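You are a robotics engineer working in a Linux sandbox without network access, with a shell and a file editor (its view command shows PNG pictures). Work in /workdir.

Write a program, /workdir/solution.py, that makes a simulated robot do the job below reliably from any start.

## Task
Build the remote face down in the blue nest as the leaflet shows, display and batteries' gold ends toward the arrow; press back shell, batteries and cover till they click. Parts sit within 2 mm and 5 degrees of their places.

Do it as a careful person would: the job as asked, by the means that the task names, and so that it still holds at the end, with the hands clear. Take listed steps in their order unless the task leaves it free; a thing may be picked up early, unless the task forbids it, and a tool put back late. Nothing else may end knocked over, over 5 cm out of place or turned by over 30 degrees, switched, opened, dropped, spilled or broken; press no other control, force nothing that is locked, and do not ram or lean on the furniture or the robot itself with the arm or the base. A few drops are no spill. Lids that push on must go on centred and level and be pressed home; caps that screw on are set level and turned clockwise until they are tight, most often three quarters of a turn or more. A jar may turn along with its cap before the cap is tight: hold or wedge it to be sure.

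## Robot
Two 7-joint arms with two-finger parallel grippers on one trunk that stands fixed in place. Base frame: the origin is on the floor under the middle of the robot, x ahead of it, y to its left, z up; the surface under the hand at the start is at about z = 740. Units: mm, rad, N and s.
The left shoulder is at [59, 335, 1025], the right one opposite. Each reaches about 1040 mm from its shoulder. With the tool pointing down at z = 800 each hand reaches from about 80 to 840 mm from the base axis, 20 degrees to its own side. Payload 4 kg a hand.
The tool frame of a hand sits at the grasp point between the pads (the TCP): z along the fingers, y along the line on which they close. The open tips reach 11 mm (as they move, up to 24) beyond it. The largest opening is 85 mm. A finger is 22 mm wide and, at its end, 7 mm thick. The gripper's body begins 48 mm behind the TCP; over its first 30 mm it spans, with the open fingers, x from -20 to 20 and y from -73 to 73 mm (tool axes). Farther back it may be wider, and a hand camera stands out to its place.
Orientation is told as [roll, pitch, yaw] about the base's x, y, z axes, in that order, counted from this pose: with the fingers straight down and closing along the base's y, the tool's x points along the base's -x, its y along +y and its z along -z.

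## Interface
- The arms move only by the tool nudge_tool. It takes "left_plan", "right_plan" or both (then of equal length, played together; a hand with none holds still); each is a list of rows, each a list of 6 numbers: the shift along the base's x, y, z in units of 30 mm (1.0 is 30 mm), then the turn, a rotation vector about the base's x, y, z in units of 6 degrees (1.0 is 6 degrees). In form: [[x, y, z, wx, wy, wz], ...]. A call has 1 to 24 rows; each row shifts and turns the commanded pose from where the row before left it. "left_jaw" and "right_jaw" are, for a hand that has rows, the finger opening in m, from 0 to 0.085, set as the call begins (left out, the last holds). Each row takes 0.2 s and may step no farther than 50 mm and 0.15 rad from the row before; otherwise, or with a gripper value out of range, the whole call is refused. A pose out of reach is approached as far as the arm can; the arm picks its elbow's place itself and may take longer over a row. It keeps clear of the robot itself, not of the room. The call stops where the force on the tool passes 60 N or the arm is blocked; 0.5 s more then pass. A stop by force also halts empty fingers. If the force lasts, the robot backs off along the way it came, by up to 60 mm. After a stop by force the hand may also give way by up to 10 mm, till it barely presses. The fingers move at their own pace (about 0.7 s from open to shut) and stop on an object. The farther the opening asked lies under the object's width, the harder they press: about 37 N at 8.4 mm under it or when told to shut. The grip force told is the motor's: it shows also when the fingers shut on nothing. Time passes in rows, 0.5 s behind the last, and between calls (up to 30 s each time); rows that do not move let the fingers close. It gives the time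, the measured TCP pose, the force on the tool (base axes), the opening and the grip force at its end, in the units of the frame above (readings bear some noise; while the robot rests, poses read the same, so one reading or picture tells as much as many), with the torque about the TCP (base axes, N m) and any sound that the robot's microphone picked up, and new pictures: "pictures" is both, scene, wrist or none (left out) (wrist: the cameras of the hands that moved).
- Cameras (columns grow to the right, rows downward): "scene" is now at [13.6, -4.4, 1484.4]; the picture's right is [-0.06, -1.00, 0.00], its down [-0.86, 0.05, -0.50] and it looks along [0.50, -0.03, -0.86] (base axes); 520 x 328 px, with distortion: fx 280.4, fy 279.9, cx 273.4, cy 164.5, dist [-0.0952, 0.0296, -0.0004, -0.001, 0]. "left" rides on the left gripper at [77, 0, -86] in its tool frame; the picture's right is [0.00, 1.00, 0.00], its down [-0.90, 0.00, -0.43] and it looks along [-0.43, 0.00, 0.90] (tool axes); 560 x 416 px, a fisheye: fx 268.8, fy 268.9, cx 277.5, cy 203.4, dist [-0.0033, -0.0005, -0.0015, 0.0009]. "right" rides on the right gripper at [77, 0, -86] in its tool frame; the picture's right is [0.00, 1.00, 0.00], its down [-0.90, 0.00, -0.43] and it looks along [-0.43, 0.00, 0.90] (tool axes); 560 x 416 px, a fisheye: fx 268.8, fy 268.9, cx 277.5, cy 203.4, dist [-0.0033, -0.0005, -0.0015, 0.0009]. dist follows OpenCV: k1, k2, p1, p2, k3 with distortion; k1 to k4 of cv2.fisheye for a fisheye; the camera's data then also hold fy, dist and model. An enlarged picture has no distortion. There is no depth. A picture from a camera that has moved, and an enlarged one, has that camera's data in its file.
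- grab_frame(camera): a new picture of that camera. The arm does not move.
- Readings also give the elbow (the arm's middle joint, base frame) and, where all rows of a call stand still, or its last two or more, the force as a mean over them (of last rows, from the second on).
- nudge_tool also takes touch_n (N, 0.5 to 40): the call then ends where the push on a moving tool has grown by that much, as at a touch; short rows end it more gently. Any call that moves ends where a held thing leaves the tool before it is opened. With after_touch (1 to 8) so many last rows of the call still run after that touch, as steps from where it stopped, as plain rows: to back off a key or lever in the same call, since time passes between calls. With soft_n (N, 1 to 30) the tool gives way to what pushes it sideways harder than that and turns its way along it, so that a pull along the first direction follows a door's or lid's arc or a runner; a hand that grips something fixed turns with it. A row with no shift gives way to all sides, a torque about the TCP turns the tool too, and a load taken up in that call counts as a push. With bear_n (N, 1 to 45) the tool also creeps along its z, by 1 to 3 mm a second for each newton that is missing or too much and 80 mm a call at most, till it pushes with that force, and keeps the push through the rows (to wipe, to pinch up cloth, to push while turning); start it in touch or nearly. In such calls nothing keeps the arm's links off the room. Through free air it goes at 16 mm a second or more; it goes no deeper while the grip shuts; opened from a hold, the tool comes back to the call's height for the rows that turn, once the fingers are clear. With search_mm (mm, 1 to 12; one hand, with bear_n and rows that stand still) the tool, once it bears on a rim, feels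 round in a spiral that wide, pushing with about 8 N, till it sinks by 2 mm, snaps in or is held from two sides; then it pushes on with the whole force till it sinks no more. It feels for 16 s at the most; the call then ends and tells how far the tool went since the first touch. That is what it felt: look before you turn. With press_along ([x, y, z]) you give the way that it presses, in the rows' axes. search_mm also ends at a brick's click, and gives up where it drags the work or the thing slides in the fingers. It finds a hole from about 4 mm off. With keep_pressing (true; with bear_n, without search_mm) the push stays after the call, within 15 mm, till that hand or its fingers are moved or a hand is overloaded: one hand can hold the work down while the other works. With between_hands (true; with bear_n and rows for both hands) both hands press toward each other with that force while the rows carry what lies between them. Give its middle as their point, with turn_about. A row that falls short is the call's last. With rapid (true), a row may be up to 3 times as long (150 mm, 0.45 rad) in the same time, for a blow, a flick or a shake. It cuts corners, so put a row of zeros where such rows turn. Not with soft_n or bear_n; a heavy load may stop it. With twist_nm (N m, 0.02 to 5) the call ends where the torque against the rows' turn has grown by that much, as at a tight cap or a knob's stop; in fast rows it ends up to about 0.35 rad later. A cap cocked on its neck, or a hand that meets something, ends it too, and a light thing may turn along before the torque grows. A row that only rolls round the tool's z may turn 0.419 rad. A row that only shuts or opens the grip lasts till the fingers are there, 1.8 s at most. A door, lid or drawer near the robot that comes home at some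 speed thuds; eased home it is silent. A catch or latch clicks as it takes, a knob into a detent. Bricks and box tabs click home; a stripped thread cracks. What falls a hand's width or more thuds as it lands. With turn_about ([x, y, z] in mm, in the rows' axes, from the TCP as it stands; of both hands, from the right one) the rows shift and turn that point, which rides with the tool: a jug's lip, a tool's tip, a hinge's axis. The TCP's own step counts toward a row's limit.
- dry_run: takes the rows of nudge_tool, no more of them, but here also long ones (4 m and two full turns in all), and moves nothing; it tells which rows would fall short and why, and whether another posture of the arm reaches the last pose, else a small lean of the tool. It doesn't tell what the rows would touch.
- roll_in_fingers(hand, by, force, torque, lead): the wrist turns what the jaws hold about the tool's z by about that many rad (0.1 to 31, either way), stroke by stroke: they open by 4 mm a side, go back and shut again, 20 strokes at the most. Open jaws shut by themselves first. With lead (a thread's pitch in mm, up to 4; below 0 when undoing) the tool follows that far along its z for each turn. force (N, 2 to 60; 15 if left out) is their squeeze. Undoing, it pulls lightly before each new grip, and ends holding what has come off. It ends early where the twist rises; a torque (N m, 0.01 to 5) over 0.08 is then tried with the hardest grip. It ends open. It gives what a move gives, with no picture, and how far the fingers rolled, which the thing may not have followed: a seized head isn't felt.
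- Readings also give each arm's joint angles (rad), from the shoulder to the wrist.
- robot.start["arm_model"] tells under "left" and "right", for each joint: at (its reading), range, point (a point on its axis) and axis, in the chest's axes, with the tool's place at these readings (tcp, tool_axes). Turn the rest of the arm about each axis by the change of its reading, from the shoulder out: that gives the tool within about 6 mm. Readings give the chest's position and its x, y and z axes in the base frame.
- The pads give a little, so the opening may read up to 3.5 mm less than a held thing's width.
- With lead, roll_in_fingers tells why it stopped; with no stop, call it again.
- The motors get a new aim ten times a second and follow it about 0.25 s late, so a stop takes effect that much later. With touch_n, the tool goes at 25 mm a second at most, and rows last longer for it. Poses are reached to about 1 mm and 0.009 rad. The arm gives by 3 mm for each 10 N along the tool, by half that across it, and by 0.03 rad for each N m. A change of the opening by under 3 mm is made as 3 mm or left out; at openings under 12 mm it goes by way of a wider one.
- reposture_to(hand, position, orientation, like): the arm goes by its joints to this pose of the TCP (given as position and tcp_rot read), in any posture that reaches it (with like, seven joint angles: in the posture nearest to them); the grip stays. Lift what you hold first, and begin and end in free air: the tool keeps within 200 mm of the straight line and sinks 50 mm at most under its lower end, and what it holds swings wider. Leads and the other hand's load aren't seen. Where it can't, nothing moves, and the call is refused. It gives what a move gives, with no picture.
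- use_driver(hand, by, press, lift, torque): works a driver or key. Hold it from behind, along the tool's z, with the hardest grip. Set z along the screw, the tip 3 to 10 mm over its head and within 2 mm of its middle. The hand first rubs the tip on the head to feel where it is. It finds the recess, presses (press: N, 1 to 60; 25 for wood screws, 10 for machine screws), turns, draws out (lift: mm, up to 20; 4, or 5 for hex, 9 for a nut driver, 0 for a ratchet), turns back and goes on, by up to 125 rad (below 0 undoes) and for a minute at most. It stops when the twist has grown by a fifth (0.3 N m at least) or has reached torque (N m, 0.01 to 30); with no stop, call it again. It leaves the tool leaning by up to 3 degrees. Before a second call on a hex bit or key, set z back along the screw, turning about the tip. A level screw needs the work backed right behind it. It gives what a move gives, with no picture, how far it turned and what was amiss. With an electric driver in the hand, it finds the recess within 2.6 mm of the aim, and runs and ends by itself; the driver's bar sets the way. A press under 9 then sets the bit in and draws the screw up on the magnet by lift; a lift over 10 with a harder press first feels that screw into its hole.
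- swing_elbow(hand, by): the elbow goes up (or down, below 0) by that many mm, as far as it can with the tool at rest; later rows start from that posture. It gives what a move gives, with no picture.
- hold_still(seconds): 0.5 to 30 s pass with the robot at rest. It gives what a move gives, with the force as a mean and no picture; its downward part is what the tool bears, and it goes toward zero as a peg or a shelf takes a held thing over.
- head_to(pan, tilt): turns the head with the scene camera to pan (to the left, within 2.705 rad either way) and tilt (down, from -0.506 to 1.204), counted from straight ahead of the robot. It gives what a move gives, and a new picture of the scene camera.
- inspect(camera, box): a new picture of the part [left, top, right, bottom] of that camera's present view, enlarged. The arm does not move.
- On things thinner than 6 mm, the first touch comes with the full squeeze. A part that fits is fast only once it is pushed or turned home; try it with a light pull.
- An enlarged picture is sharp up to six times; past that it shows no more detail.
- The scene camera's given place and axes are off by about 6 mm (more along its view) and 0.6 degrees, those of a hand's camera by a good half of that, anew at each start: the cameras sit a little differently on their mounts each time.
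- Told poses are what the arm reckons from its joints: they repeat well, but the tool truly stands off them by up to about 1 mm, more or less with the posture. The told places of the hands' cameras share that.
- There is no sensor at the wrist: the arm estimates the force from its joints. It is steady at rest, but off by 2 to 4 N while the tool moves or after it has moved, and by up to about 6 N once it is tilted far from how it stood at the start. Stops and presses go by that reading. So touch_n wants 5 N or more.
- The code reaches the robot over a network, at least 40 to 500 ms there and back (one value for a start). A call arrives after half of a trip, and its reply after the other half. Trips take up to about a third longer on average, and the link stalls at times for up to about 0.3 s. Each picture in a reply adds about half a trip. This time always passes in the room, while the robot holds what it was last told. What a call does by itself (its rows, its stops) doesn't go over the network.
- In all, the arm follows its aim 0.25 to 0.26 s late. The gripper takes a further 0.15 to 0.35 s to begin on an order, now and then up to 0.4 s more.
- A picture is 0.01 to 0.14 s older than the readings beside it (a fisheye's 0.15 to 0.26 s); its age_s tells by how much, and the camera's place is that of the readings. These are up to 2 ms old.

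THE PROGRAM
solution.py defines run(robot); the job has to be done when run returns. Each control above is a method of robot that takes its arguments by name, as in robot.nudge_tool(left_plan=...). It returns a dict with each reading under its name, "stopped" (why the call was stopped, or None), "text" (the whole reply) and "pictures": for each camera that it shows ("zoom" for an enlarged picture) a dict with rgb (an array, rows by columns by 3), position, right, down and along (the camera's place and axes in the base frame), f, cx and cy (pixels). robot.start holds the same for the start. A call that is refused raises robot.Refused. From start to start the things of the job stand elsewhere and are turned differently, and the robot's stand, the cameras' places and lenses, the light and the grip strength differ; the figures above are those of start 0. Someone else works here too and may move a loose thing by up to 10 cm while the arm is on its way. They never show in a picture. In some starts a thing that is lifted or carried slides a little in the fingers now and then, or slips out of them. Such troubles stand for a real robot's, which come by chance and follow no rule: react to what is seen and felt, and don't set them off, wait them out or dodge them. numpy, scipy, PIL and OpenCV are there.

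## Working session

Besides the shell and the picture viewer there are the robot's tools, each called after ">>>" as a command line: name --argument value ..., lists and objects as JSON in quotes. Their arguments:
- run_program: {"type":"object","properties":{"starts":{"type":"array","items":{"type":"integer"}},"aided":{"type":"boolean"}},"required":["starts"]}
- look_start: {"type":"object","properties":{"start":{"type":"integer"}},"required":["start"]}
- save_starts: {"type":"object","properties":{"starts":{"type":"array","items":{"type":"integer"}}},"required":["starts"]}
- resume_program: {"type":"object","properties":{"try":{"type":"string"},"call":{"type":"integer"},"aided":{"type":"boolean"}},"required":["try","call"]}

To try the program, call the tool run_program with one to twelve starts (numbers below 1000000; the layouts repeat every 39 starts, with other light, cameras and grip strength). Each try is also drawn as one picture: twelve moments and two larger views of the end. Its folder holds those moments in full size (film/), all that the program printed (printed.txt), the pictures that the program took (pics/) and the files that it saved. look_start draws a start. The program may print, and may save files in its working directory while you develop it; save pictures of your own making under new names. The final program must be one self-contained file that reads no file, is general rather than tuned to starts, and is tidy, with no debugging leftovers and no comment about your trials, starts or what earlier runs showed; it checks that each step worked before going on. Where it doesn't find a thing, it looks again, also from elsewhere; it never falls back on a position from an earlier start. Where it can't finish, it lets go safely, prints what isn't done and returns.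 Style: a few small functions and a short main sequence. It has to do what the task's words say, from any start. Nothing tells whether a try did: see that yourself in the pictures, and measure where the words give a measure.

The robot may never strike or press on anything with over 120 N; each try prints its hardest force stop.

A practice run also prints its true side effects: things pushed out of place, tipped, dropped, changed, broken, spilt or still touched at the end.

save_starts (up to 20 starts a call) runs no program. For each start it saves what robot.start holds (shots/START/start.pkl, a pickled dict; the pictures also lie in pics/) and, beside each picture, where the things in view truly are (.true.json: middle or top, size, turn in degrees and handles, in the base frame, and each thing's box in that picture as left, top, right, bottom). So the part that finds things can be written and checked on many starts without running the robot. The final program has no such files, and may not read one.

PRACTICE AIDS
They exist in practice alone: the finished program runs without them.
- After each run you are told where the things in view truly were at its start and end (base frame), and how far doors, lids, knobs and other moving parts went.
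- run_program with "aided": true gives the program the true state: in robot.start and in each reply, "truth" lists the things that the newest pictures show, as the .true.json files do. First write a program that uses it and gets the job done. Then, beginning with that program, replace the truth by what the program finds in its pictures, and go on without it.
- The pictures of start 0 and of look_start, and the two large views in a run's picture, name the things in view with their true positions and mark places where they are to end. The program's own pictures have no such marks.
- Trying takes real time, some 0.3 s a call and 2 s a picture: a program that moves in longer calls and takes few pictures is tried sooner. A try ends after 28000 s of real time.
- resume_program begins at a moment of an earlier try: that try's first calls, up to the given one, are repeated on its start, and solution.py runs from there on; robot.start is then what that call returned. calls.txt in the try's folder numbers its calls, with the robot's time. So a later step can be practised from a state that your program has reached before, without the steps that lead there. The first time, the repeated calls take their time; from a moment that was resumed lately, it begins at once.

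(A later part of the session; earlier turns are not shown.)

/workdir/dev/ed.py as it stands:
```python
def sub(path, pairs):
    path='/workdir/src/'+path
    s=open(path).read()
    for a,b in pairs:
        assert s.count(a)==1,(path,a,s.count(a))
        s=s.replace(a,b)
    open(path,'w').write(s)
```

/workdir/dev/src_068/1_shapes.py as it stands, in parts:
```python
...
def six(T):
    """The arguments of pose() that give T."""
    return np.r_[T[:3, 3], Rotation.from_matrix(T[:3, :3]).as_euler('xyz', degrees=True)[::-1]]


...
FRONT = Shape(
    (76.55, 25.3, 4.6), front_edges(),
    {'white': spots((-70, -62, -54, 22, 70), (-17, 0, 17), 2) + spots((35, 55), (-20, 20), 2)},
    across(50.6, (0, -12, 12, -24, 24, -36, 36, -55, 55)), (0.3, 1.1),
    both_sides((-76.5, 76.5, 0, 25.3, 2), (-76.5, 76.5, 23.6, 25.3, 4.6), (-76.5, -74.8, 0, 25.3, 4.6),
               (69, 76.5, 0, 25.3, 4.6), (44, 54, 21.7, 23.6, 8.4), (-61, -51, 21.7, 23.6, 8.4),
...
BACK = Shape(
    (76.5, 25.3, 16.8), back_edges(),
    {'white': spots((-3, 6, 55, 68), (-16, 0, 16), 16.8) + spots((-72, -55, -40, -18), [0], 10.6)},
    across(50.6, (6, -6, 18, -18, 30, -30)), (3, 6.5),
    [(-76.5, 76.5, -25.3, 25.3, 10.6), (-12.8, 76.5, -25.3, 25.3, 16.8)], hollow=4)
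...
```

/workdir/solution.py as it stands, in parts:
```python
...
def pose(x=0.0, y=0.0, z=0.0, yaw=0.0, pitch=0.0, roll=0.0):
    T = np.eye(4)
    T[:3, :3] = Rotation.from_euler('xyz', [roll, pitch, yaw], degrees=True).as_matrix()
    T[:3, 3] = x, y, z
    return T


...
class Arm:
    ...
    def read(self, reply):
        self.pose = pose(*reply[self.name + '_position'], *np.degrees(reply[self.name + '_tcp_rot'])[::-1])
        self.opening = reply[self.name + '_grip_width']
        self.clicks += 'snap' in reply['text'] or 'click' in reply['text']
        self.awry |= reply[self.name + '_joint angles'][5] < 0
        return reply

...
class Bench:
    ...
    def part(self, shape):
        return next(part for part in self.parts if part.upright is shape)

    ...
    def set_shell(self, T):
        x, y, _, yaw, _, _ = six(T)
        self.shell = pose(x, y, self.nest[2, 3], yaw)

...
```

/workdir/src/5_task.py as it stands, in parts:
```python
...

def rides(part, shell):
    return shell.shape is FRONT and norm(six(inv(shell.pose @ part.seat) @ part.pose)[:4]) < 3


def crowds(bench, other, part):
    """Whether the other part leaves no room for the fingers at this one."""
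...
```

```bash
cd /workdir && cat src/3_arm.py; cat src/9_debug.py; cat dev/resume.py; cat dev/e_221.py; cat build.sh dev/sum.sh
```

```text
# ---------------------------------------------------------------- the arms

CRUISE = TABLE + 84     # of the TCP: what hangs from the fingers then clears all parts
MOUNT = pose(-77, 0, 86, 90, 0, 154.5)      # the camera, in the hand's frame
READY = (400, 270, 1020, 0.17), (430, 150, 1100, 1.6), (450, 300, 1150, 3.0), (330, 330, 1100, 0.5)    # yaw in rad
BULK = np.array([*product((-20, 20), (-73, 0, 73), [48]), *product((-100, -55), (-28, 28), (68, 105)),
                 *product((-42, 42), (-42, 42), (90, 150, 310))], float)


class Setback(Exception):
    """A step did not work; it may after another look."""


class Hopeless(Exception):
    """The job cannot be finished."""


def fingertips(width, opening):
    """Points on the ends of the fingers as they shut from an opening to a width, finger by finger."""
    profile = [(-11, 14), (-11, 3), (-10, 0.8), (-8, 0), (-4, 0), (0, 0), (4, 0), (8, 0), (10, 0.8), (11, 3), (11, 14)]
    ys = np.linspace(width / 2 + 0.5, opening / 2 + 7, 4)
    return np.array([(x, side * y, z - tip(width)) for side in (1, -1) for y in ys for x, z in profile])


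def sunk(points, T, boxes, margin=1.0):
    """How far the points would have to rise to clear the boxes of a thing at T; below 0 if they are clear."""
    x, y, z = carried(inv(T), points).T[:, :, None]
    x0, x1, y0, y1, top = boxes.T
    return np.where((x > x0 - margin) & (x < x1 + margin) & (y > y0 - margin) & (y < y1 + margin), top - z, -999).max()


def cruising(T):
    return raised(T, max(0.0, CRUISE - T[2, 3]))


class Arm:
    """One arm with its camera. aim is the pose that it was last told to take; awry, that it needs a new posture."""

    def __init__(self, robot, name):
        self.robot, self.name, self.side = robot, name, 1 if name == 'left' else -1
        self.shoulder = np.array([60.0, 330.0 * self.side, 1025.0])
        self.lens, self.camera_error = robot.start['pictures'][name], np.eye(4)
        self.clicks, self.awry = 0, False
        self.read(robot.start)
        self.aim = self.pose

    def read(self, reply):
        self.pose = pose(*reply[self.name + '_position'], *np.degrees(reply[self.name + '_tcp_rot'])[::-1])
        self.opening = reply[self.name + '_grip_width']
        self.clicks += 'snap' in reply['text'] or 'click' in reply['text']
        self.awry |= reply[self.name + '_joint angles'][5] < 0
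        return reply

    def wrist(self, T):
        return carried(T, [0, 0, 309.5]) - self.shoulder

    def twist(self, T):
        """The wrist's bearing from the shoulder, and the hand's turn from there within the last joint's range."""
        x, y, _ = self.wrist(T)
        bearing = np.degrees(np.arctan2(y, x))
        return bearing, (self.side * (six(T)[3] - bearing) + 18) % 360 - 18

    def reaches(self, T):
        within = all(300 < norm(self.wrist(way)) < 724 for way in (T, cruising(T)))
        return within and 10 < self.twist(T)[1] < (315 if tilt(T) < 55 else 330)

    def elbow(self, T):
        """Where the elbow will be: it swings outward when the hand leans that way or is little twisted."""
        reach = norm(self.wrist(T))
        axis = self.wrist(T) / reach
        out = np.cross([0, 0, self.side], axis) / norm(axis[:2])
        up = np.cross(axis, out) * self.side
        swing = 0.35 * np.arctan2(T[:3, 2] @ out, T[:3, 2] @ up) + np.radians(21 - 0.18 * self.twist(T)[1])
        along = (421 ** 2 - 314 ** 2 + reach ** 2) / (2 * reach)
        radius = np.sqrt(421 ** 2 - along ** 2)
        return self.shoulder + along * axis + radius * (np.cos(swing) * up + np.sin(swing) * out)

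    def bend(self, T):
        """By how much the hand points lower than the forearm. The wrist cannot be led through 0."""
        forearm = self.shoulder + self.wrist(T) - self.elbow(T)
        left = np.cross([0, 0, 1], self.wrist(T)) / norm(self.wrist(T)[:2])
        return np.degrees(np.arctan2(np.cross(T[:3, 2], forearm) @ left, -T[:3, 2] @ forearm))

    def unwound(self, T):
        bearing, turn = self.twist(T)
        return np.r_[T[:3, 3], bearing + self.side * turn, six(T)[4:]]

    def distance(self, T):
        return norm(self.unwound(T) - self.unwound(self.aim))

    def unfold(self):
        """Takes a ready posture with the elbow up, from whatever posture the arm is in."""
        self.awry = False
        for x, y, z, yaw in READY:
            with suppress(self.robot.Refused):
                self.read(self.robot.reposture_to(
                    hand=self.name, position=[x, y * self.side, z], orientation=[0, 0, yaw * self.side],
                    like=[-0.2, 0.25, -0.6, 1.8, 0.15, 1.2, 2.7 - yaw]))
                break
        self.aim = self.pose

    def rows(self, goals, step):
        rows = []
        for here, there in zip([self.aim, *goals], goals):
            start = self.unwound(here)
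            way = self.unwound(there) - start
            count = int(np.ceil(max(norm(way[:3]) / step, abs(way[3:]).sum() / 7.5, 0.1)))
            poses = [pose(*start + np.round(way * i / count, 1)) for i in range(count + 1)]
            for a, b in zip(poses, poses[1:]):
                turn = Rotation.from_matrix(b[:3, :3] @ a[:3, :3].T).as_rotvec(degrees=True)
                rows.append([*(b[:3, 3] - a[:3, 3]) / 30, *turn / 6])
        return rows

    def move(self, *goals, opening=None, step=40.0, rest=0, **settings):
        """Goes through the goals in straight lines. Gives the last reply."""
        rows = self.rows(goals, step) + [[0.0] * 6] * rest
        if opening is not None:
            settings[self.name + '_jaw'] = float(np.clip(opening, 0, 85)) / 1000
        for first in range(0, len(rows), 24):
            reply = self.read(self.robot.nudge_tool(**{self.name + '_plan': rows[first:first + 24]}, **settings))
            if reply['stopped']:
                break
        aim = goals[-1] if goals else self.aim
        off = six(inv(aim) @ self.pose)
        feeling = 'touch_n' in settings
        if reply['stopped'] or not feeling and (norm(off[:3]) > 4 or norm(off[3:]) > 2):
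            self.aim = self.pose
        else:
            self.aim = aim if feeling else aim @ pose(*off / 2)
        if not feeling and (reply['stopped'] or norm(off[:3]) > 15 or norm(off[3:]) > 10):
            self.awry |= not reply['stopped']
            raise Setback(f'the {self.name} arm did not get through: {reply["stopped"]}')
        return reply

    def look(self, target, size):
        """An enlarged picture of a patch round the target."""
        x, y, z = carried(inv(self.pose @ MOUNT), target)
        aside = max(np.hypot(x, y), 1e-6)
        radius = self.lens['f'] * np.arctan2(aside, z)
        middle = np.array([self.lens['cx'], self.lens['cy']]) + radius * np.array([x, y]) / aside
        half = np.clip(self.lens['f'] * np.arctan(size / 2 / np.hypot(aside, z)), 47, 165)
        middle = np.clip(middle, half, np.array(self.lens['rgb'].shape[1::-1]) - half)
        reply = self.robot.inspect(camera=self.name, box=[int(v) for v in (*middle - half, *middle + half)])
        return View(reply['pictures']['zoom'], self)


# ================= DEBUG (not part of the final program)
import pickle, traceback, time as _time, sys as _sys
np.set_printoptions(suppress=True, linewidth=220, precision=2)
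import io
_out, _print = io.StringIO(), print
def print(*a): _print(*a, file=_out)
LOG, TAG, B, MOVES = [], ['start'], [None], []
def _rel(T):
    b = B[0]
    return six(inv(b.nest) @ T).round(1) if b and b.nest is not None and T is not None else None
_read = Arm.read
def _read2(self, reply):
    self.reply = reply
    return _read(self, reply)
Arm.read = _read2
_look = Arm.look
def _look2(self, target, size):
    v = _look(self, target, size)
    v.index = len(LOG)
    LOG.append(dict(rgb=v.rgb, f=v.focal, cx=v.centre[0], cy=v.centre[1], position=v.told[:3, 3], right=v.told[:3, 0], down=v.told[:3, 1], along=v.told[:3, 2],
                    tag=' '.join(TAG[-2:]), hand=self.name, H=v.hand, jaw=v.opening, truth=self.reply.get('truth'), fits=[], cal=self.camera_error))
    return v
Arm.look = _look2
_move = Arm.move
def _move2(self, *g, **k):
    try:
        return _move(self, *g, **k)
    finally:
        r = self.reply; h = self.name
        MOVES.append((h, self.pose, r[h + '_elbow'], r[h + '_joint angles'], B[0].nest if B[0] else None))
        heard = [l for l in r['text'].split('\n') if 'heard' in l]
        if r['stopped'] or heard or 'touch_n' in k or 'bear_n' in k or (not g and 'opening' in k) or (g and norm(g[-1][:3, 3] - self.pose[:3, 3]) > 2):
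            print(f"      mv {h[0]} t{r['time']:.0f}", _rel(self.pose), 'miss', (self.pose[:3, 3] - g[-1][:3, 3]).round(1) if g else '', 'F', r[h + '_wrist_force'], 'w', r[h + '_grip_width'], r[h + '_finger_force'], (r['stopped'] or '')[:90 if 'search_mm' not in k else 400], heard or '', r['text'][:300].replace(chr(10), '|') if 'bear_n' in k else '')
Arm.move = _move2

_rep = Arm.unfold
def _rep2(self):
    _rep(self); print('      unfold', self.name, six(self.pose).round(), self.reply[self.name + '_joint angles'], self.reply['stopped'])
Arm.unfold = _rep2
_fit = fit
NAMES = {id(v): k for k, v in list(globals().items()) if isinstance(v, Shape)}
NAMES.update({id(v): NAMES[id(k)] for k, v in IN_PLACE.items()})
def fit(views, shape, guess, *a, **k):
    T, q = _fit(views, shape, guess, *a, **k)
    who = _sys._getframe(1).f_code.co_name
    if who == 'measure_grip': NAMES[id(shape)] = NAMES[id(B[0].held[0].shape)]
    if who not in ('sighting', '<genexpr>', '<listcomp>', 'candidates', 'calibrate', 'best_fit'): _note(who, views, shape, guess, T, q)
    return T, q
def _note(who, views, shape, guess, T, q):
    for v in views:
        if hasattr(v, 'index'): LOG[v.index]['fits'].append((who, NAMES.get(id(shape)), T, q, guess))
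    print(f"      fit {who} {NAMES.get(id(shape))} {[getattr(v, 'index', -1) for v in views]} q{q:.2f}", _rel(T), 'd', six(inv(guess) @ T).round(1))
_best_fit = best_fit
def best_fit(views, shape, guess, *a):
    T, q = _best_fit(views, shape, guess, *a)
    _note(_sys._getframe(1).f_code.co_name, views, shape, guess, T, q)
    return T, q
def _wrap(name):
    f = globals()[name]
    def g(*a, **k):
        part = next((x for x in a if isinstance(x, Part)), None)
        if isinstance(a[0], Bench): B[0] = a[0]
        gr = next((x for x in a if isinstance(x, Grasp)), None)
        if name in ('push_out', 'brace'): print('      caught', six(a[-1]).round(1), 'host', _rel(a[1].pose))
        print('  ' * (len(TAG) - 1) + name, part.name if part else '', (gr.arm.name, six(gr.hand).round(1), gr.width, round(gr.cost, 1)) if gr else '')
        TAG.append(name + (' ' + part.name.split()[0] if part else ''))
        try:
            return f(*a, **k)
        finally:
            TAG.pop()
            b = B[0]
            if name == 'locate' and part.pose is not None:
                off = b.offset(part, part.pose)
                print('      =>', part.name, NAMES[id(part.shape)], _rel(part.pose), ('off %s' % off.round(1)) if norm(off[:2]) < 30 else '')
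            if name == 'take_stock' and b.nest is not None:
                print('nest', six(b.nest), 'leaflet', _rel(b.leaflet), [six(arm.camera_error) for arm in b.arms])
                for p in b.parts: print('   ', p.name, NAMES[id(p.shape)], _rel(p.pose))
    globals()[name] = g
for _n in ('take_stock', 'measure_nest', 'survey', 'locate', 'pick', 'insert', 'set_aside', 'press', 'stand_up', 'slide', 'untangle', 'work_loose', 'brace', 'push_out'):
    if _n in globals(): _wrap(_n)
_run = run
def run(robot):
    try:
        _run(robot)
    except Exception:
        traceback.print_exc(file=_out)
    finally:
        for z in LOG: z['rgb'] = cv2.imencode('.jpg', np.ascontiguousarray(z['rgb']), [1, 97])[1]
        pickle.dump(LOG, open('log.pkl', 'wb'))
        pickle.dump(MOVES, open('moves.pkl', 'wb'))
        b = B[0]
        if b: pickle.dump(dict(nest=b.nest, leaflet=b.leaflet, cal=[a.camera_error for a in b.arms], parts=[(NAMES[id(p.shape)], p.pose) for p in b.parts]), open('state.pkl', 'wb'))
        print('cpu', round(_time.process_time()), 'MB', __import__('resource').getrusage(0).ru_maxrss // 1024, 'pictures', len(LOG), 'done', [p.name for p in b.parts if p.done] if b else None)
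        open('dbg.txt', 'w').write(_out.getvalue())
        _print(_out.getvalue().splitlines()[-2][:60])
# appended after the debug build: RUN, SETUP(bench) must be defined before
import re
_init = Arm.__init__
def _init2(self, robot, name):
    start = robot.hold_still(seconds=0.5); start['pictures'] = robot.grab_frame(camera=name)['pictures']
    class R: pass
    R.start = start
    _init(self, R, name); self.robot = robot
Arm.__init__ = _init2
def take_stock(b, shift):
    B[0] = b
    st = pickle.load(open(f'/workdir/runs/{RUN}/state.pkl', 'rb')); txt = open(f'/workdir/runs/{RUN}/dbg.txt').read()
    b.nest = b.shell = st['nest']; b.leaflet = st['leaflet']
    for a, c in zip(b.arms, st['cal']): a.camera_error = c
    for p in b.parts:
        m = re.search(r'^    ' + p.name + r' (\w+) \[(.*?)\]', txt, re.M)
        if m: p.shape = globals()[m[1]]; p.pose = b.nest @ pose(*map(float, m[2].split()))
    print('nest', six(b.nest), 'leaflet', _rel(b.leaflet))
    SETUP(b)
RUN='065_start221'
def SETUP(b):
    st = pickle.load(open(f'/workdir/runs/{RUN}/state.pkl', 'rb'))
    for p, (n, T) in zip(b.parts, st['parts']):
        p.shape, p.pose = globals()[n], T
    for p in b.parts[:3]: p.done = True
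    b.set_shell(b.parts[0].pose)
_advance = advance
def advance(bench, part):
    if part is bench.parts[4]: raise Hopeless('enough')
    _advance(bench, part)
#!/bin/sh
# build.sh [debug]
cd /workdir && cat src/[1-5]_*.py > solution.py
[ "$1" = debug ] && cat src/9_debug.py >> solution.py
python -m py_compile solution.py && wc -l solution.py
#!/bin/sh
# sum.sh RUNPREFIX : setbacks and unusual steps per start
for d in /workdir/runs/$1_start*; do
  echo "== ${d##*/}: $(grep -E '^(The remote|Not in|Traceback)' $d/dbg.txt | cut -c1-50) | $(tail -n1 $d/dbg.txt | cut -d' ' -f1-6) | minq $(grep -oE 'fit (pick|measure_grip) [A-Z_]+ \[[0-9]+\] q[0-9.]+' $d/dbg.txt | awk '{print $5, $2, $3}' | sort | head -1)"
  grep -E "^ *(Setback|Giving|set_aside|coax|stand_up|untangle|survey|press|pick)" $d/dbg.txt | sed -E "s/^ +//; s/\('(l|r)[a-z]+'.*, \(?(np.float64\()?(-?[0-9.]+)\)*$/\1\3/; s/stopped in row [0-9]+ \((left|right) hand\): /!/; s/; the commanded.*//; s/the (left|right) arm did not get through: /\1 /; s/^pick ([a-z]+).* ([lr][-0-9.]+)$/\1:\2/; s/^(press|set_aside|coax|stand_up|untangle) ([a-z]+).*/\1(\2)/; s/Setback: (.*)/<\1>/; s/ +$//" | tail -n +2 | tr '\n' ' ' | cut -c1-${2:-700}; echo
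done
```

```bash
cd /workdir && grep -n "press\|insert\|Setback\|slide\|locate\|heard" runs/068_start227/dbg.txt | tail -50 | cut -c1-220; tail -60 runs/068_start227/calls.txt | cut -c1-120
```

```text
199:insert  
208:locate keypad 
220:locate infrared window 
227:insert  
237:locate infrared window 
245:locate circuit board 
266:insert  
268:Setback: the left arm did not get through: stopped in row 17 (left hand): the held thing left the tool; the commanded pose is now the measured one
269:locate circuit board 
296:insert  
305:locate circuit board 
313:locate back shell 
330:insert  
339:locate back shell 
343:press back shell 
344:      mv l t1243 [ 0.6 -0.8 45.5 -0.3 -0.4 -0.1] miss [ 0.7 -0.3 36.6] F [-0.4, 0.6, 0.2] w 0.0 24.0 stopped in row 17 (left hand): the force on the tool changed by as much as was asked; the  ['heard: snap'] 
345:locate back shell 
349:locate first battery 
356:insert  
365:locate first battery 
369:  slide back shell 
373:Setback: the shell had left its seat
374:locate first battery 
378:  slide back shell 
382:Setback: the shell had left its seat
383:locate first battery 
387:  slide back shell 
391:Setback: the shell had left its seat
392:locate first battery 
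396:  slide back shell 
400:Setback: the shell had left its seat
401:locate first battery 
405:  slide back shell 
409:Setback: the shell had left its seat
410:locate first battery 
418:press first battery 
419:      mv l t1416 [-45.1  12.5  45.3   0.3  -0.3  -0.1] miss [ 1.3 -0.3 35.8] F [0.0, -1.2, 1.1] w 0.0 26.5 stopped in row 17 (left hand): the force on the tool changed by as much as was asked; the  ['heard: snap'] 
420:locate first battery 
430:locate second battery 
437:insert  
446:locate second battery 
452:press second battery 
453:      mv r t1478 [-44.3  -8.5  44.    0.3 -12.    0. ] miss [ 0.4  1.4 32.2] F [-0.5, 1.4, 1.8] w 0.0 27.0 stopped in row 22 (right hand): the force on the tool changed by as much as was asked; the ['heard: snap'] 
454:locate second battery 
460:locate battery cover 
475:insert  
484:locate battery cover 
488:press battery cover 
489:      mv l t1583 [-44.4   2.2  46.6   0.2  -0.1  -0.1] miss [ 0.8 -0.6 36.9] F [-0.8, -1.1, 2.6] w 0.0 27.7 stopped in row 16 (left hand): the force on the tool changed by as much as was asked; the  ['heard: snap'] 
490:locate battery cover 
519 1462.1 s inspect
520 1464.5 s nudge_tool
521 1464.7 s inspect
522 1471.3 s nudge_tool
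523 1472.8 s nudge_tool
524 1477.9 s nudge_tool
525 1479.4 s nudge_tool
526 1485.2 s nudge_tool
527 1487.1 s nudge_tool
528 1487.3 s inspect
529 1489.5 s nudge_tool
530 1489.7 s inspect
531 1494.7 s nudge_tool
532 1494.9 s inspect
533 1497.1 s nudge_tool
534 1497.3 s inspect
535 1503.3 s nudge_tool
536 1506.1 s nudge_tool
537 1511.5 s nudge_tool
538 1512.4 s nudge_tool
539 1512.6 s inspect
540 1514.8 s nudge_tool
541 1515.0 s inspect
542 1517.6 s nudge_tool
543 1517.8 s inspect
544 1520.0 s nudge_tool
545 1520.2 s inspect
546 1526.2 s nudge_tool
547 1527.1 s nudge_tool
548 1533.0 s nudge_tool
549 1535.1 s nudge_tool
550 1535.3 s inspect
551 1536.9 s nudge_tool
552 1539.2 s nudge_tool
553 1541.5 s nudge_tool
554 1542.8 s nudge_tool
555 1548.3 s nudge_tool
556 1551.5 s nudge_tool
557 1551.7 s inspect
558 1553.3 s nudge_tool
559 1553.5 s inspect
560 1554.9 s nudge_tool
561 1557.1 s nudge_tool
562 1558.0 s nudge_tool
563 1559.7 s nudge_tool
564 1561.0 s nudge_tool
565 1565.9 s nudge_tool
566 1566.1 s inspect
567 1568.3 s nudge_tool
568 1568.5 s inspect
569 1573.2 s nudge_tool
570 1577.7 s nudge_tool
571 1579.2 s nudge_tool
572 1583.0 s nudge_tool
573 1584.3 s nudge_tool
574 1589.3 s nudge_tool
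575 1589.5 s inspect
576 1591.5 s nudge_tool
577 1591.8 s inspect
578 1595.9 s nudge_tool
```

```bash
cd /workdir && sed -n 340,378p runs/068_start227/dbg.txt | cut -c1-220; awk '$2>1235 && $2<1330' runs/068_start227/calls.txt | tr '\n' ';'; grep -A10 '^nest' runs/068_start227/dbg.txt
```

```text
      fit check BACK [114, 115] q0.85 [-0.1 -0.3  6.4  0.2  0.3 -0.1] d [-0.2 -0.6  0.   0.2  0.3 -0.1]
      fit drift NEST [114, 115] q0.67 [ 0.1  0.2  0.5 -0.1  0.  -0. ] d [ 0.1  0.2  0.5 -0.1  0.  -0. ]
      => back shell BACK [-0.2 -0.5  5.9  0.3  0.3 -0. ] off [-0.4 -0.5  1.3  0.3  0.3 -0. ]
press back shell 
      mv l t1243 [ 0.6 -0.8 45.5 -0.3 -0.4 -0.1] miss [ 0.7 -0.3 36.6] F [-0.4, 0.6, 0.2] w 0.0 24.0 stopped in row 17 (left hand): the force on the tool changed by as much as was asked; the  ['heard: snap'] 
locate back shell 
      fit check BACK [116, 117] q0.87 [-0.1  0.1  4.7  0.1  0.2 -0.1] d [ 0.   0.6  0.1 -0.2 -0.1 -0. ]
      fit drift NEST [116, 117] q0.89 [-0.3  0.4  0.2 -0.1 -0.  -0. ] d [-0.3  0.4  0.2 -0.1 -0.  -0. ]
      => back shell BACK [ 0.1 -0.3  4.4  0.2  0.3 -0.1] off [-0.1 -0.3 -0.2  0.2  0.3 -0.1]
locate first battery 
      fit check BATTERY [118, 119] q0.97 [ -47.  -291.5    5.3    0.     0.3    0.5] d [ 0.3 -0.4  0.4 -0.1  0.1  0.1]
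      => first battery BATTERY [ -47.  -291.5    5.3    0.     0.3    0.5] 
pick first battery ('right', array([ 13.4,   0. ,  22.6,   0. , -12. ,  -0. ]), 10.5, np.float64(0.6))
      fit pick BATTERY [120] q0.96 [ -47.1 -291.3    5.3    0.     0.3    0.5] d [-0.   0.3  0.  -0.  -0.   0. ]
      mv r t1273 [ -33.4 -291.2   26.9   -0.2  -12.1    0.5] miss [ 0.2  0.3 -0.3] F [0.7, 1.6, -1.7] w 16.8 0.1   
      mv r t1276 [ -33.5 -291.2   26.8   -0.2  -12.1    0.5] miss  F [0.9, 1.4, -1.4] w 10.0 25.5   
insert  
      fit measure_grip BATTERY [121] q0.92 [-46.   11.4  44.4   0.1  -0.1  -0.1] d [-0.2 -0.1  0.   0.1 -0.  -0. ]
      fit measure_grip BATTERY [121] q0.87 [-45.4  11.7  43.8   0.9  -0.7  -0.1] d [ 0.5  0.2 -0.6  0.9 -0.7 -0. ]
      fit drift NEST [121] q0.70 [-0.9 -0.4 -0.3 -0.  -0.   0. ] d [-0.9 -0.4 -0.3 -0.  -0.   0. ]
      fit measure_grip BATTERY [122] q0.67 [-46.7  11.3  30.    0.3  -0.1  -0.1] d [-0.1 -0.  -0.   0.1 -0.  -0. ]
      fit measure_grip BATTERY [122] q0.77 [-46.2  11.7  29.4   1.3  -0.5  -0.1] d [ 0.5  0.4 -0.6  1.2 -0.5 -0. ]
      fit drift NEST [122] q0.62 [-0.7 -0.5 -0.4 -0.  -0.   0. ] d [-0.7 -0.5 -0.4 -0.  -0.   0. ]
      mv r t1286 [-32.4  10.   41.3  -0.1 -12.4  -0.1] miss [ 0.5 -1.2  4.2] F [1.7, 2.4, -0.3] w 10.0 24.7 stopped in row 6 (right hand): the force on the tool changed by as much as was asked; the   
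      mv r t1288 [-32.3   9.7  41.3  -0.1 -12.3  -0.3] miss  F [2.1, 0.4, -0.5] w 15.2 0.0   
locate first battery 
      fit drift NEST [123, 124] q0.87 [ 0.5 -0.3 -0.1  0.  -0.  -0. ] d [ 0.5 -0.3 -0.1  0.  -0.  -0. ]
      fit follow_shell BACK [123, 124] q0.71 [ 0.1  1.3  4.8 -1.8 -0.  -0. ] d [-0.5  1.9  0.2 -2.   0.   0. ]
      fit follow_shell BACK [123, 124] q0.88 [-0.2  2.   6.5 -1.9  0.9  2.7] d [-0.4  0.7 -0.3 -0.  -0.6  2.7]
  slide back shell 
      mv l t1309 [-58.    2.7  42.7   0.1  -0.2   0. ] miss [ 0.6 -1.5  2.7] F [1.9, -1.4, 1.6] w 0.0 26.6   
      mv l t1314 [-56.8  -3.3  39.8   4.2   0.    0. ] miss [0.1 2.  2.3] F [-3.3, 1.2, 1.8] w 0.0 27.4   
      => first battery BATTERY [-46.6  11.1  18.6   0.1  -0.    0. ] off [-0.6 -0.9  4.6  0.1 -0.   0. ]
Setback: the shell had left its seat
locate first battery 
      fit drift NEST [125, 126] q0.86 [-0.6  0.4 -0.1 -0.1 -0.  -0. ] d [-0.6  0.4 -0.1 -0.1 -0.  -0. ]
      fit follow_shell BACK [125, 126] q0.55 [-0.3  3.2  4.8  0.3  0.  -0. ] d [0.2 2.8 0.2 0.4 0.  0. ]
      fit follow_shell BACK [125, 126] q0.85 [-0.3  4.   5.6  0.1  0.1  6. ] d [ 0.1  0.8 -1.2 -0.2 -1.4  6. ]
  slide back shell 
414 1237.4 s nudge_tool;415 1239.2 s nudge_tool;416 1243.4 s nudge_tool;417 1244.7 s nudge_tool;418 1249.7 s nudge_tool;419 1249.9 s inspect;420 1251.9 s nudge_tool;421 1252.1 s inspect;422 1256.5 s nudge_tool;423 1260.4 s nudge_tool;424 1260.7 s inspect;425 1262.9 s nudge_tool;426 1263.1 s inspect;427 1268.9 s nudge_tool;428 1269.1 s inspect;429 1270.8 s nudge_tool;430 1273.2 s nudge_tool;431 1275.5 s nudge_tool;432 1276.8 s nudge_tool;433 1279.9 s nudge_tool;434 1280.1 s inspect;435 1281.7 s nudge_tool;436 1282.0 s inspect;437 1283.5 s nudge_tool;438 1285.7 s nudge_tool;439 1287.6 s nudge_tool;440 1288.8 s nudge_tool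;441 1293.9 s nudge_tool;442 1294.1 s inspect;443 1296.3 s nudge_tool;444 1296.5 s inspect;445 1301.3 s nudge_tool;446 1305.6 s nudge_tool;447 1307.2 s nudge_tool;448 1309.2 s nudge_tool;449 1313.9 s nudge_tool;450 1315.6 s nudge_tool;451 1320.4 s nudge_tool;452 1320.6 s inspect;453 1322.6 s nudge_tool;454 1322.8 s inspect;455 1328.4 s nudge_tool;456 1329.9 s nudge_tool;nest [675.22 110.32 752.    -0.06   0.     0.  ] leaflet [170.7 107.4 -10.5   9.1   0.    0. ] [array([ 1.04, -0.55,  5.24,  0.09, -0.14,  0.25]), array([ 1.16, -0.97, 13.69, -0.02, -0.16,  0.05])]
    front shell FRONT [ 20.6 207.    1.8   0.3  -0.2   3.1]
    display DISPLAY [ 48.8 215.2   0.7  -0.2   1.7   1.4]
    keypad KEYPAD [-87.2  54.5  -6.3   9.8  -1.  -22.5]
    infrared window WINDOW [ -49.7 -183.5   -6.8  171.8    1.3    1.7]
    circuit board BOARD [-242.5  110.5  -15.  -119.2    1.2    1.2]
    back shell BACK [-14.5 -94.2  -8.7  12.6  -0.   -0.5]
    first battery BATTERY [ -47.3 -291.1    4.9    0.2    0.2    0.4]
    second battery BATTERY [ -47.  -216.4    4.4   -0.    -1.3   -0.2]
    battery cover COVER [-196.  -228.6  -12.2  164.7   -0.1   -6.4]
locate front shell 
```

```bash
cd /workdir && cat > dev/e_227.py <<'E'
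RUN='068_start227'
def SETUP(b):
    for p in b.parts[:6]: p.done = True; p.shape = p.upright; p.pose = b.nest @ p.seat
    b.parts[5].clicked = True
    b.parts[6].pose = b.nest @ pose(-46.3, 14, 19)
    b.set_shell(b.nest @ pose(-0.2, 2))
E
./build.sh debug; cat dev/resume.py dev/e_227.py >> solution.py
```

```text
1738 solution.py
```

>>> resume_program --try "068_start227" --call 454

```text
start 227: the program ran to its end; ended at 1772 s after 228 calls; force stops 1, the hardest at 60 N; side effects: none; picture: runs/072_start227/film.png
truly, at the start (base frame, mm): front shell middle [697.0, 317.0, 757.0], turned -90.0 degrees; rubber keypad middle [588.0, 166.0, 750.0], turned -80.0 degrees; display middle [725.0, 325.0, 755.0], turned -90.0 degrees; circuit board middle [433.0, 220.0, 746.0], turned 151.0 degrees; infrared window middle [625.0, -73.0, 749.0], turned -99.0 degrees; back shell middle [660.0, 16.0, 752.0], turned -77.0 degrees; small battery middle [627.0, -106.0, 757.0], turned -90.0 degrees; small battery middle [627.0, -181.0, 757.0], turned -90.0 degrees; battery cover middle [478.0, -118.0, 743.0], turned -105.0 degrees
truly, at the end (base frame, mm): front shell middle [676.0, 119.0, 757.0], turned -91.0 degrees; back shell middle [676.0, 118.0, 766.0], turned -91.0 degrees; small battery middle [627.0, -106.0, 757.0], turned -90.0 degrees; small battery middle [630.0, 131.0, 769.0], turned -92.0 degrees; battery cover middle [478.0, -118.0, 743.0], turned -105.0 degrees
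Not in place: back shell, first battery, second battery, bat
```

```bash
cd /workdir && cut -c1-230 runs/072_start227/dbg.txt | head -120
```

```text
nest [675.22 110.32 752.    -0.06   0.     0.  ] leaflet [170.7 107.4 -10.5   9.1   0.    0. ]
locate first battery 
      fit drift NEST [0, 1] q0.89 [-0.5  0.3 -0.1 -0.1 -0.  -0. ] d [-0.5  0.3 -0.1 -0.1 -0.  -0. ]
      fit follow_shell BACK [0, 1] q0.60 [-0.3  3.1  4.8  0.3 -0.   0. ] d [0.4 0.8 0.2 0.4 0.  0. ]
      fit follow_shell BACK [0, 1] q0.89 [-0.2  3.9  5.6  0.2  0.3  6.1] d [ 0.2  0.7 -1.2 -0.2 -1.2  6.1]
      => first battery BATTERY [-46.3  14.   19.   -0.    0.    0. ] off [-0.3  2.   5.  -0.   0.   0. ]
Setback: the shell had left its seat
locate back shell 
      fit check BACK [2, 3] q0.88 [-0.3  3.8  5.6  0.2  0.3  6.5] d [-0.6  0.3 -0.1 -0.1 -0.   0.4]
      fit drift NEST [2, 3] q0.89 [-0.5  0.1  0.2 -0.1 -0.  -0. ] d [-0.5  0.1  0.2 -0.1 -0.  -0. ]
      => back shell BACK [0.3 3.7 5.4 0.3 0.3 6.5] off [0.3 3.7 0.8 0.3 0.3 6.5]
locate first battery 
      fit check BATTERY [4, 5] q0.82 [-46.1  14.2  19.9  -4.2  -2.7   0.2] d [ 0.2  0.2  0.9 -4.2 -2.7  0.2]
      fit check BATTERY [4, 5] q0.82 [-45.9  14.2  20.1  -4.1  -3.5  -0.7] d [ 0.4  0.1  0.6  0.  -0.6 -0.3]
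      fit check BATTERY [4, 5] q0.78 [-46.2  14.2  19.7  -4.4  -2.8   0.3] d [ 7.   0.5 11.9  9.8 -3.3 -0.3]
      fit drift NEST [4, 5] q0.97 [-0.5  0.5 -0.1 -0.1 -0.  -0. ] d [-0.5  0.5 -0.1 -0.1 -0.  -0. ]
      => first battery BATTERY [-45.7  13.6  20.   -4.1  -2.7   0.2] off [ 0.3  1.6  6.  -4.1 -2.7  0.2]
set_aside first battery 
  pick first battery ('left', array([17.1,  0. , 23.5, -0. , 12. ,  0. ]), 10.5, np.float64(2.8))
      fit pick BATTERY [6] q0.98 [-46.3  13.9  20.   -3.7  -2.7   0.2] d [-0.7  0.2  0.   0.4 -0.  -0. ]
      mv l t1357 [-29.7  12.4  45.3  -3.4   9.6   0.4] miss [ 0.6 -0.3  1.7] F [-1.6, 0.1, 0.1] w 16.0 0.1   
      mv l t1360 [-29.6  12.7  46.   -3.7   9.4   0.6] miss  F [2.6, 0.3, 0.5] w 0.0 23.9  ['heard: snap'] 
      mv l t1362 [-29.5  12.7  46.1  -3.7   9.3   0.7] miss  F [1.2, 0.8, -2.8] w 16.8 0.0   
Setback: the grip on the first battery missed
locate back shell 
      fit check BACK [7, 8] q0.90 [-0.9  4.   5.4  0.1  0.1  7.3] d [-1.2  0.3 -0.1 -0.1 -0.3  0.8]
      fit drift NEST [7, 8] q0.76 [-0.5  0.3 -0.2 -0.1  0.   0. ] d [-0.5  0.3 -0.2 -0.1  0.   0. ]
      => back shell BACK [-0.4  3.7  5.6  0.2  0.1  7.3] off [-0.4  3.7  1.   0.2  0.1  7.3]
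locate first battery 
      fit check BATTERY [9, 10] q0.67 [-47.2  14.6  17.5  -2.2   2.2   0.2] d [-1.7  0.8 -2.5  1.9  4.9  0.1]
      fit check BATTERY [9, 10] q0.67 [-47.2  13.8  17.1   1.    1.6   0.3] d [-0.  -0.1  0.1  0.2  0.3  0.1]
      fit drift NEST [9, 10] q0.88 [-0.6  0.2  0.  -0.1  0.  -0. ] d [-0.6  0.2  0.  -0.1  0.  -0. ]
      => first battery BATTERY [-46.6  14.3  17.4  -2.1   2.2   0.2] off [-0.6  2.3  3.4 -2.1  2.2  0.2]
set_aside first battery 
  pick first battery ('left', array([-17.3,   0. ,  26.7, 180. ,  12. ,   0. ]), 10.5, np.float64(42.6))
      fit pick BATTERY [11] q0.95 [-47.2  14.4  17.4  -1.7   2.2   0.2] d [-0.5  0.1  0.   0.4  0.   0. ]
      mv l t1388 [-63.4  15.   45.2 178.3  10.   -0.2] miss [-0.   0.2  1.8] F [-2.5, 0.3, 0.6] w 16.8 0.7   
      mv l t1391 [-62.8  14.2  46.3 178.3  10.   -0.3] miss  F [0.6, -0.8, 2.0] w 0.0 24.0   
      mv l t1393 [-62.9  14.2  46.5 178.3  10.   -0.3] miss  F [0.4, -0.3, -2.7] w 16.8 0.0   
      mv l t1394 [-63.   15.2  58.7 178.3  10.   -0.3] miss [-0.   0.9 -2. ] F [-2.9, 1.9, -2.6] w 16.8 0.0   
Setback: the grip on the first battery missed
locate back shell 
      fit check BACK [12, 13] q0.89 [-0.4  4.1  5.1  0.2  0.3  7.2] d [ 0.   0.3 -0.6 -0.   0.3 -0.1]
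      fit drift NEST [12, 13] q0.92 [-0.6  0.4 -0.4 -0.1 -0.  -0. ] d [-0.6  0.4 -0.4 -0.1 -0.  -0. ]
      => back shell BACK [0.2 3.7 5.5 0.3 0.4 7.2] off [0.2 3.7 0.9 0.3 0.4 7.2]
locate first battery 
      fit check BATTERY [14, 15] q0.70 [-47.   15.2  15.6  -0.1   0.4   0. ] d [-0.3  0.9 -1.9  2.  -1.7 -0.3]
      fit check BATTERY [14, 15] q0.70 [-46.3  14.8  16.8   0.1  -0.5  -0.2] d [ 0.5 -0.3  0.9  0.5 -0.2  0.2]
      fit check BATTERY [14, 15] q0.68 [-46.9  15.2  15.6  -0.1   0.3   0.3] d [ 5.6 -0.   9.8 11.2 -1.2 -0.3]
      fit drift NEST [14, 15] q0.90 [-0.4  0.8 -0.3 -0.1 -0.1 -0. ] d [-0.4  0.8 -0.3 -0.1 -0.1 -0. ]
      => first battery BATTERY [-45.9  14.   17.1   0.2  -0.5  -0.2] off [ 0.1  2.   3.1  0.2 -0.5 -0.2]
set_aside first battery 
  pick first battery ('left', array([ 17.1,  -0. ,  27.5, 180. , -12. ,   0. ]), 10.5, np.float64(60.9))
      fit pick BATTERY [16] q0.97 [-46.   14.3  17.1  -1.4  -0.5  -0.2] d [-0.2  0.3  0.  -1.5  0.  -0. ]
      mv l t1414 [-28.8  14.6  45.4 178.9 -11.4   0.3] miss [0.3 0.7 2.7] F [-0.7, 1.4, 1.3] w 16.8 0.1   
      mv l t1416 [-27.7  14.6  45.8 178.5 -11.5   0.2] miss  F [-0.4, -0.3, 3.9] w 1.2 0.0   
      mv l t1419 [-27.6  14.3  46.2 178.5 -11.4   0.3] miss  F [-1.3, -0.6, 0.1] w 16.8 0.1   
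Setback: the grip on the first battery missed
locate back shell 
      fit check BACK [17, 18] q0.90 [-0.2  4.1  5.4  0.1  0.2  6.8] d [-0.3  0.3 -0.2 -0.1 -0.1 -0.4]
      fit drift NEST [17, 18] q0.88 [-0.3  0.3 -0.1 -0.1 -0.   0. ] d [-0.3  0.3 -0.1 -0.1 -0.   0. ]
      => back shell BACK [0.1 3.8 5.4 0.2 0.3 6.8] off [0.1 3.8 0.8 0.2 0.3 6.8]
locate first battery 
      fit check BATTERY [19, 20] q0.70 [-46.2  13.9  16.9   1.8   0.1  -0.4] d [-0.3 -0.1 -0.2  1.6  0.6 -0.1]
      fit check BATTERY [19, 20] q0.70 [-46.3  14.3  17.    0.6   0.9  -0.1] d [ 0.  -0.1  0.2 -0.   0.2 -0. ]
      fit check BATTERY [19, 20] q0.71 [-46.4  14.1  16.8   1.7   1.8  -0.1] d [ 3.  -2.7  8.  -0.4 -3.3  0.1]
      fit drift NEST [19, 20] q0.89 [-0.3  0.5  0.1 -0.1 -0.   0. ] d [-0.3  0.5  0.1 -0.1 -0.   0. ]
      => first battery BATTERY [-46.   13.6  16.7   1.8   1.8  -0.1] off [-0.   1.6  2.7  1.8  1.8 -0.1]
set_aside first battery 
  pick first battery ('left', array([-17.3,  -0. ,  27.7,  -0. , -12. ,   0. ]), 10.5, np.float64(65.1))
      fit pick BATTERY [21] q0.74 [-46.2  14.2  16.7   0.3   1.8  -0.1] d [-0.2  0.6  0.  -1.4 -0.   0. ]
      mv l t1445 [-62.6  14.5  45.3   0.2 -10.5  -0.1] miss [-0.   0.4  2.5] F [-0.2, 0.8, 3.1] w 16.8 0.6   
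      mv l t1447 [-62.3  14.1  46.    0.1 -10.1  -0.1] miss  F [-1.4, 0.4, 2.4] w 0.0 23.7   
      mv l t1450 [-62.4  14.1  46.3   0.1 -10.   -0.1] miss  F [0.8, 0.2, -3.2] w 16.8 0.0   
      mv l t1451 [-62.8  14.1  57.5   0.2 -10.   -0.1] miss [-0.4 -0.  -2.9] F [0.0, 1.4, -1.5] w 16.8 0.0   
Setback: the grip on the first battery missed
locate back shell 
      fit check BACK [22, 23] q0.90 [ 0.5  4.5  5.9 -0.4  0.3  7.4] d [ 0.4  0.8  0.4 -0.6 -0.   0.6]
      fit drift NEST [22, 23] q0.76 [ 0.2  0.2  0.2 -0.1  0.  -0. ] d [ 0.2  0.2  0.2 -0.1  0.  -0. ]
      => back shell BACK [ 0.3  4.3  5.6 -0.2  0.3  7.4] off [ 0.3  4.3  1.  -0.2  0.3  7.4]
locate first battery 
      fit check BATTERY [24, 25] q0.69 [-46.   15.5  16.7  -0.5   0.1  -0. ] d [ 0.1  1.9  0.1 -2.2 -1.6  0.1]
      fit check BATTERY [24, 25] q0.60 [-45.1  14.    7.2  -2.7  -2.8  -0. ] d [ 0.1 -0.1  0.2 -0.3 -1.  -0. ]
      fit check BATTERY [24, 25] q0.75 [-46.   15.4  16.8  -0.8  -0.9   0.2] d [-0.  -0.1  0.3 -0.3 -0.1  0.1]
      fit check BATTERY [24, 25] q0.42 [ 30.3 -38.3  -3.2 175.2  -4.6  -0. ] d [ 0.2  0.1  0.1 -0.1 -1.4 -0.1]
      fit drift NEST [24, 25] q0.78 [-0.2  0.3  0.1 -0.1  0.  -0. ] d [-0.2  0.3  0.1 -0.1  0.  -0. ]
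      => first battery BATTERY [-44.9  13.6   7.   -2.5  -2.8  -0. ] off [ 1.1  1.6 -7.  -2.5 -2.8 -0. ]
set_aside first battery 
  pick first battery ('left', array([17.8, -0. , 37. , -0. , 12. , -0. ]), 10.5, np.float64(514.1))
      fit pick BATTERY [26] q0.66 [-42.3  14.8   7.2  -1.9  -2.8  -0.1] d [ 2.5  1.4  0.   0.6 -0.   0. ]
      mv l t1471 [-26.5  14.2  45.3  -2.1   9.    0.1] miss [-0.2 -0.2  2.4] F [-2.1, -0.8, -1.2] w 16.4 1.0   
      mv l t1473 [-25.6  14.4  45.4  -1.9   8.9   0.1] miss  F [1.5, -0.3, 1.5] w 0.0 23.8   
      mv l t1475 [-25.6  14.4  45.7  -1.9   9.1   0.2] miss  F [0.2, -0.3, -2.5] w 16.8 0.0   
Setback: the grip on the first battery missed
locate back shell 
      fit check BACK [27, 28] q0.89 [-0.4  3.9  5.5  0.2  0.4  6.6] d [-0.7 -0.4 -0.1  0.4  0.1 -0.9]
      fit drift NEST [27, 28] q0.88 [-0.4  0.2  0.1 -0.1 -0.  -0. ] d [-0.4  0.2  0.1 -0.1 -0.  -0. ]
      => back shell BACK [0.1 3.7 5.4 0.3 0.4 6.6] off [0.1 3.7 0.8 0.3 0.4 6.6]
locate first battery 
      fit check BATTERY [29, 30] q0.75 [-46.5  14.4  16.3   0.8  -0.2  -0.2] d [-1.2  0.7  9.3  3.4  2.6 -0. ]
      fit check BATTERY [29, 30] q0.77 [-46.6  14.3  16.4   1.    0.6   0. ] d [ 0.  -0.1  0.1  0.   0.2 -0. ]
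      fit drift NEST [29, 30] q0.88 [-0.6  0.3 -0.3 -0.1 -0.   0. ] d [-0.6  0.3 -0.3 -0.1 -0.   0. ]
      => first battery BATTERY [-46.   13.9  16.7   1.1   0.7   0. ] off [0.  1.9 2.7 1.1 0.7 0. ]
set_aside first battery 
  pick first battery ('left', array([  1.3,   0. ,  27.8, 180. ,  12. ,   0. ]), 10.5, np.float64(69.2))
      fit pick BATTERY [31] q0.99 [-46.6  14.5  16.8  -0.9   0.7   0. ] d [-0.6  0.6  0.  -2.   0.  -0. ]
      mv l t1501 [-44.5  15.   47.  179.   11.3   0.1] miss [0.4 0.5 4.6] F [0.4, 0.6, 0.3] w 16.8 0.8 stopped in row 9 (left hand): the force on the tool changed by as much as was asked; the c  
      mv l t1504 [-44.4  14.   47.  179.   11.3   0.1] miss  F [-1.3, 1.4, -1.8] w 2.0 0.1   
      mv l t1505 [-44.3  13.9  47.2 179.   11.4   0.1] miss  F [-0.4, 0.8, -1.6] w 16.0 0.1   
Setback: the grip on the first battery missed
locate back shell 
      fit check BACK [32, 33] q0.88 [-0.4  7.5  5.7 -1.2  0.6  7. ] d [-0.5  3.7 -0.1 -1.6  0.1  0.5]
      fit drift NEST [32, 33] q0.87 [-0.5  0.6 -0.1 -0.1 -0.  -0. ] d [-0.5  0.6 -0.1 -0.1 -0.  -0. ]
      => back shell BACK [ 0.1  6.8  5.8 -1.2  0.7  7.1] off [ 0.1  6.8  1.2 -1.2  0.7  7.1]
locate first battery 
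      fit check BATTERY [34, 35] q0.73 [-45.6  18.7  18.3  -1.2   0.    0.1] d [ 0.4  4.8  1.6 -2.3 -0.6  0.1]
      fit check BATTERY [34, 35] q0.73 [-45.6  18.7  18.4  -1.2  -0.    0.1] d [ 0.2 -0.1  0.3 -0.  -0.1  0.1]
      fit check BATTERY [34, 35] q0.71 [-45.8  18.8  18.1  -1.3   0.2   0.9] d [ 5.8 -0.8 10.3 10.9 -1.8  0.1]
      fit drift NEST [34, 35] q0.90 [-0.5  0.6 -0.1 -0.1 -0.  -0. ] d [-0.5  0.6 -0.1 -0.1 -0.  -0. ]
      => first battery BATTERY [-45.1  18.   18.5  -1.   -0.    0.1] off [ 0.9  6.   4.5 -1.  -0.   0.1]
```

View /workdir/runs/072_start227/film.png

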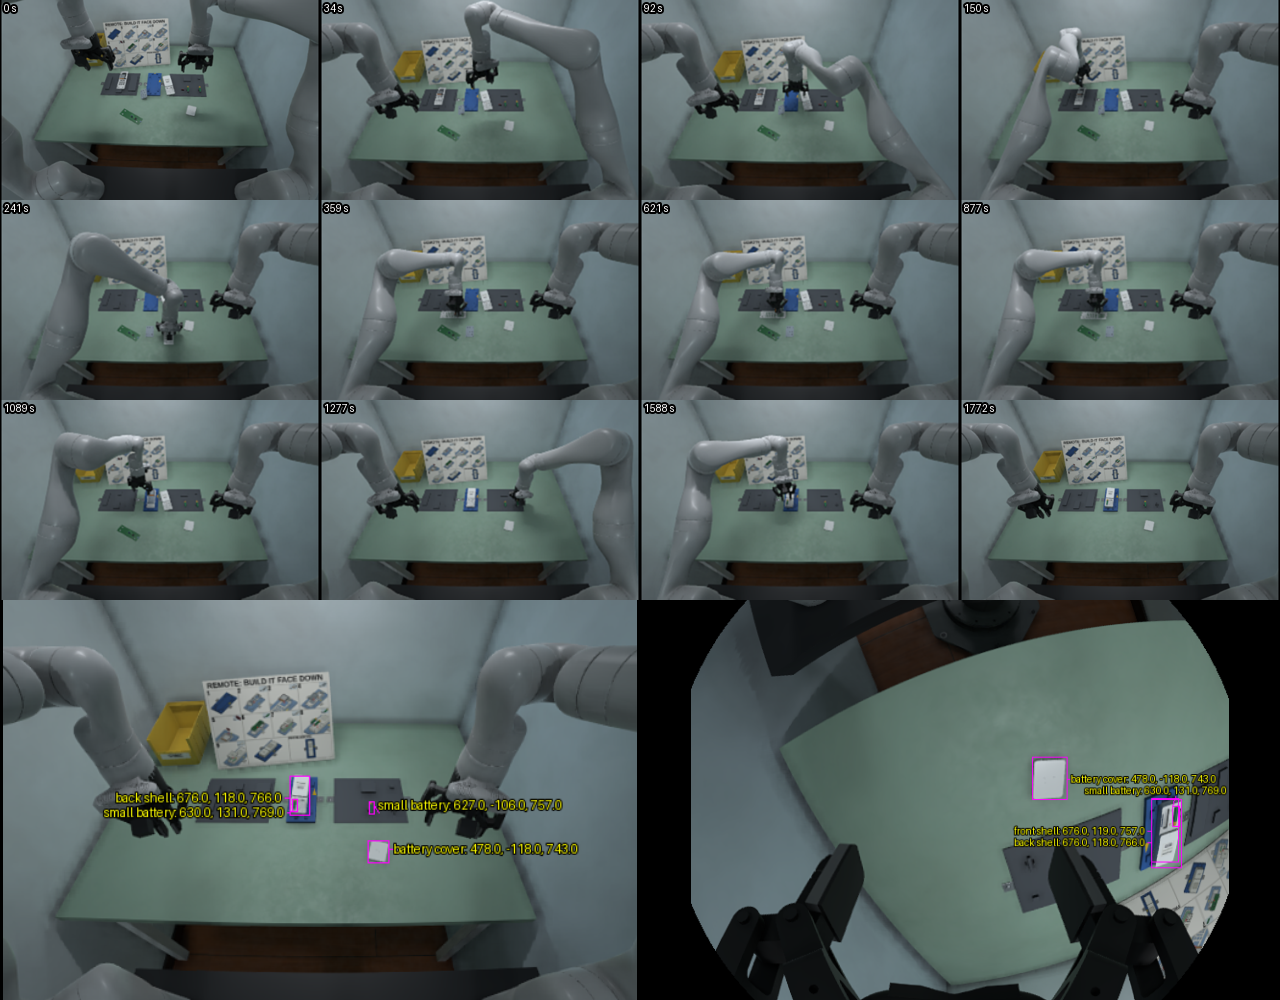

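```bash
cd /workdir && python - <<'E'
exec(open('dev/ed.py').read())
sub('5_task.py',[("""def rides(part, shell):
    return shell.shape is FRONT and norm(six(inv(shell.pose @ part.seat) @ part.pose)[:4]) < 3
""","""def rides(part, shell):
    \"\"\"Whether a part lies in its place in a shell, so that it can travel with it.\"\"\"
    off = six(inv(shell.pose @ inv(shell.seat) @ part.seat) @ part.pose)
    return norm(off[:4]) < 3 if shell.shape is FRONT else shell.shape is BACK and shell.clicked and norm(off[:2]) < 8
""")])
E
./build.sh debug; cat dev/resume.py dev/e_227.py >> solution.py; sed -n '/^BACK/,/^COVER/p' src/1_shapes.py | head -60
```

```text
1740 solution.py
BACK = Shape(
    (76.5, 25.3, 16.8), back_edges(),
    {'white': spots((-3, 6, 55, 68), (-16, 0, 16), 16.8) + spots((-72, -55, -40, -18), [0], 10.6)},
    across(50.6, (6, -6, 18, -18, 30, -30)), (3, 6.5),
    [(-76.5, 76.5, -25.3, 25.3, 10.6), (-12.8, 76.5, -25.3, 25.3, 16.8)], hollow=4)
BATTERY = Shape(
    (22.25, 5.25, 5.25), battery_edges(), {'gold': spots((15, 19), [0], 2), 'green': spots((-16, -4, 8), [0], 2)},
    across(10.5, (0, -12, 12, -18.5, 18.5)), (-3, -1.2), sway=2, rolls=True)
COVER = Shape(
```

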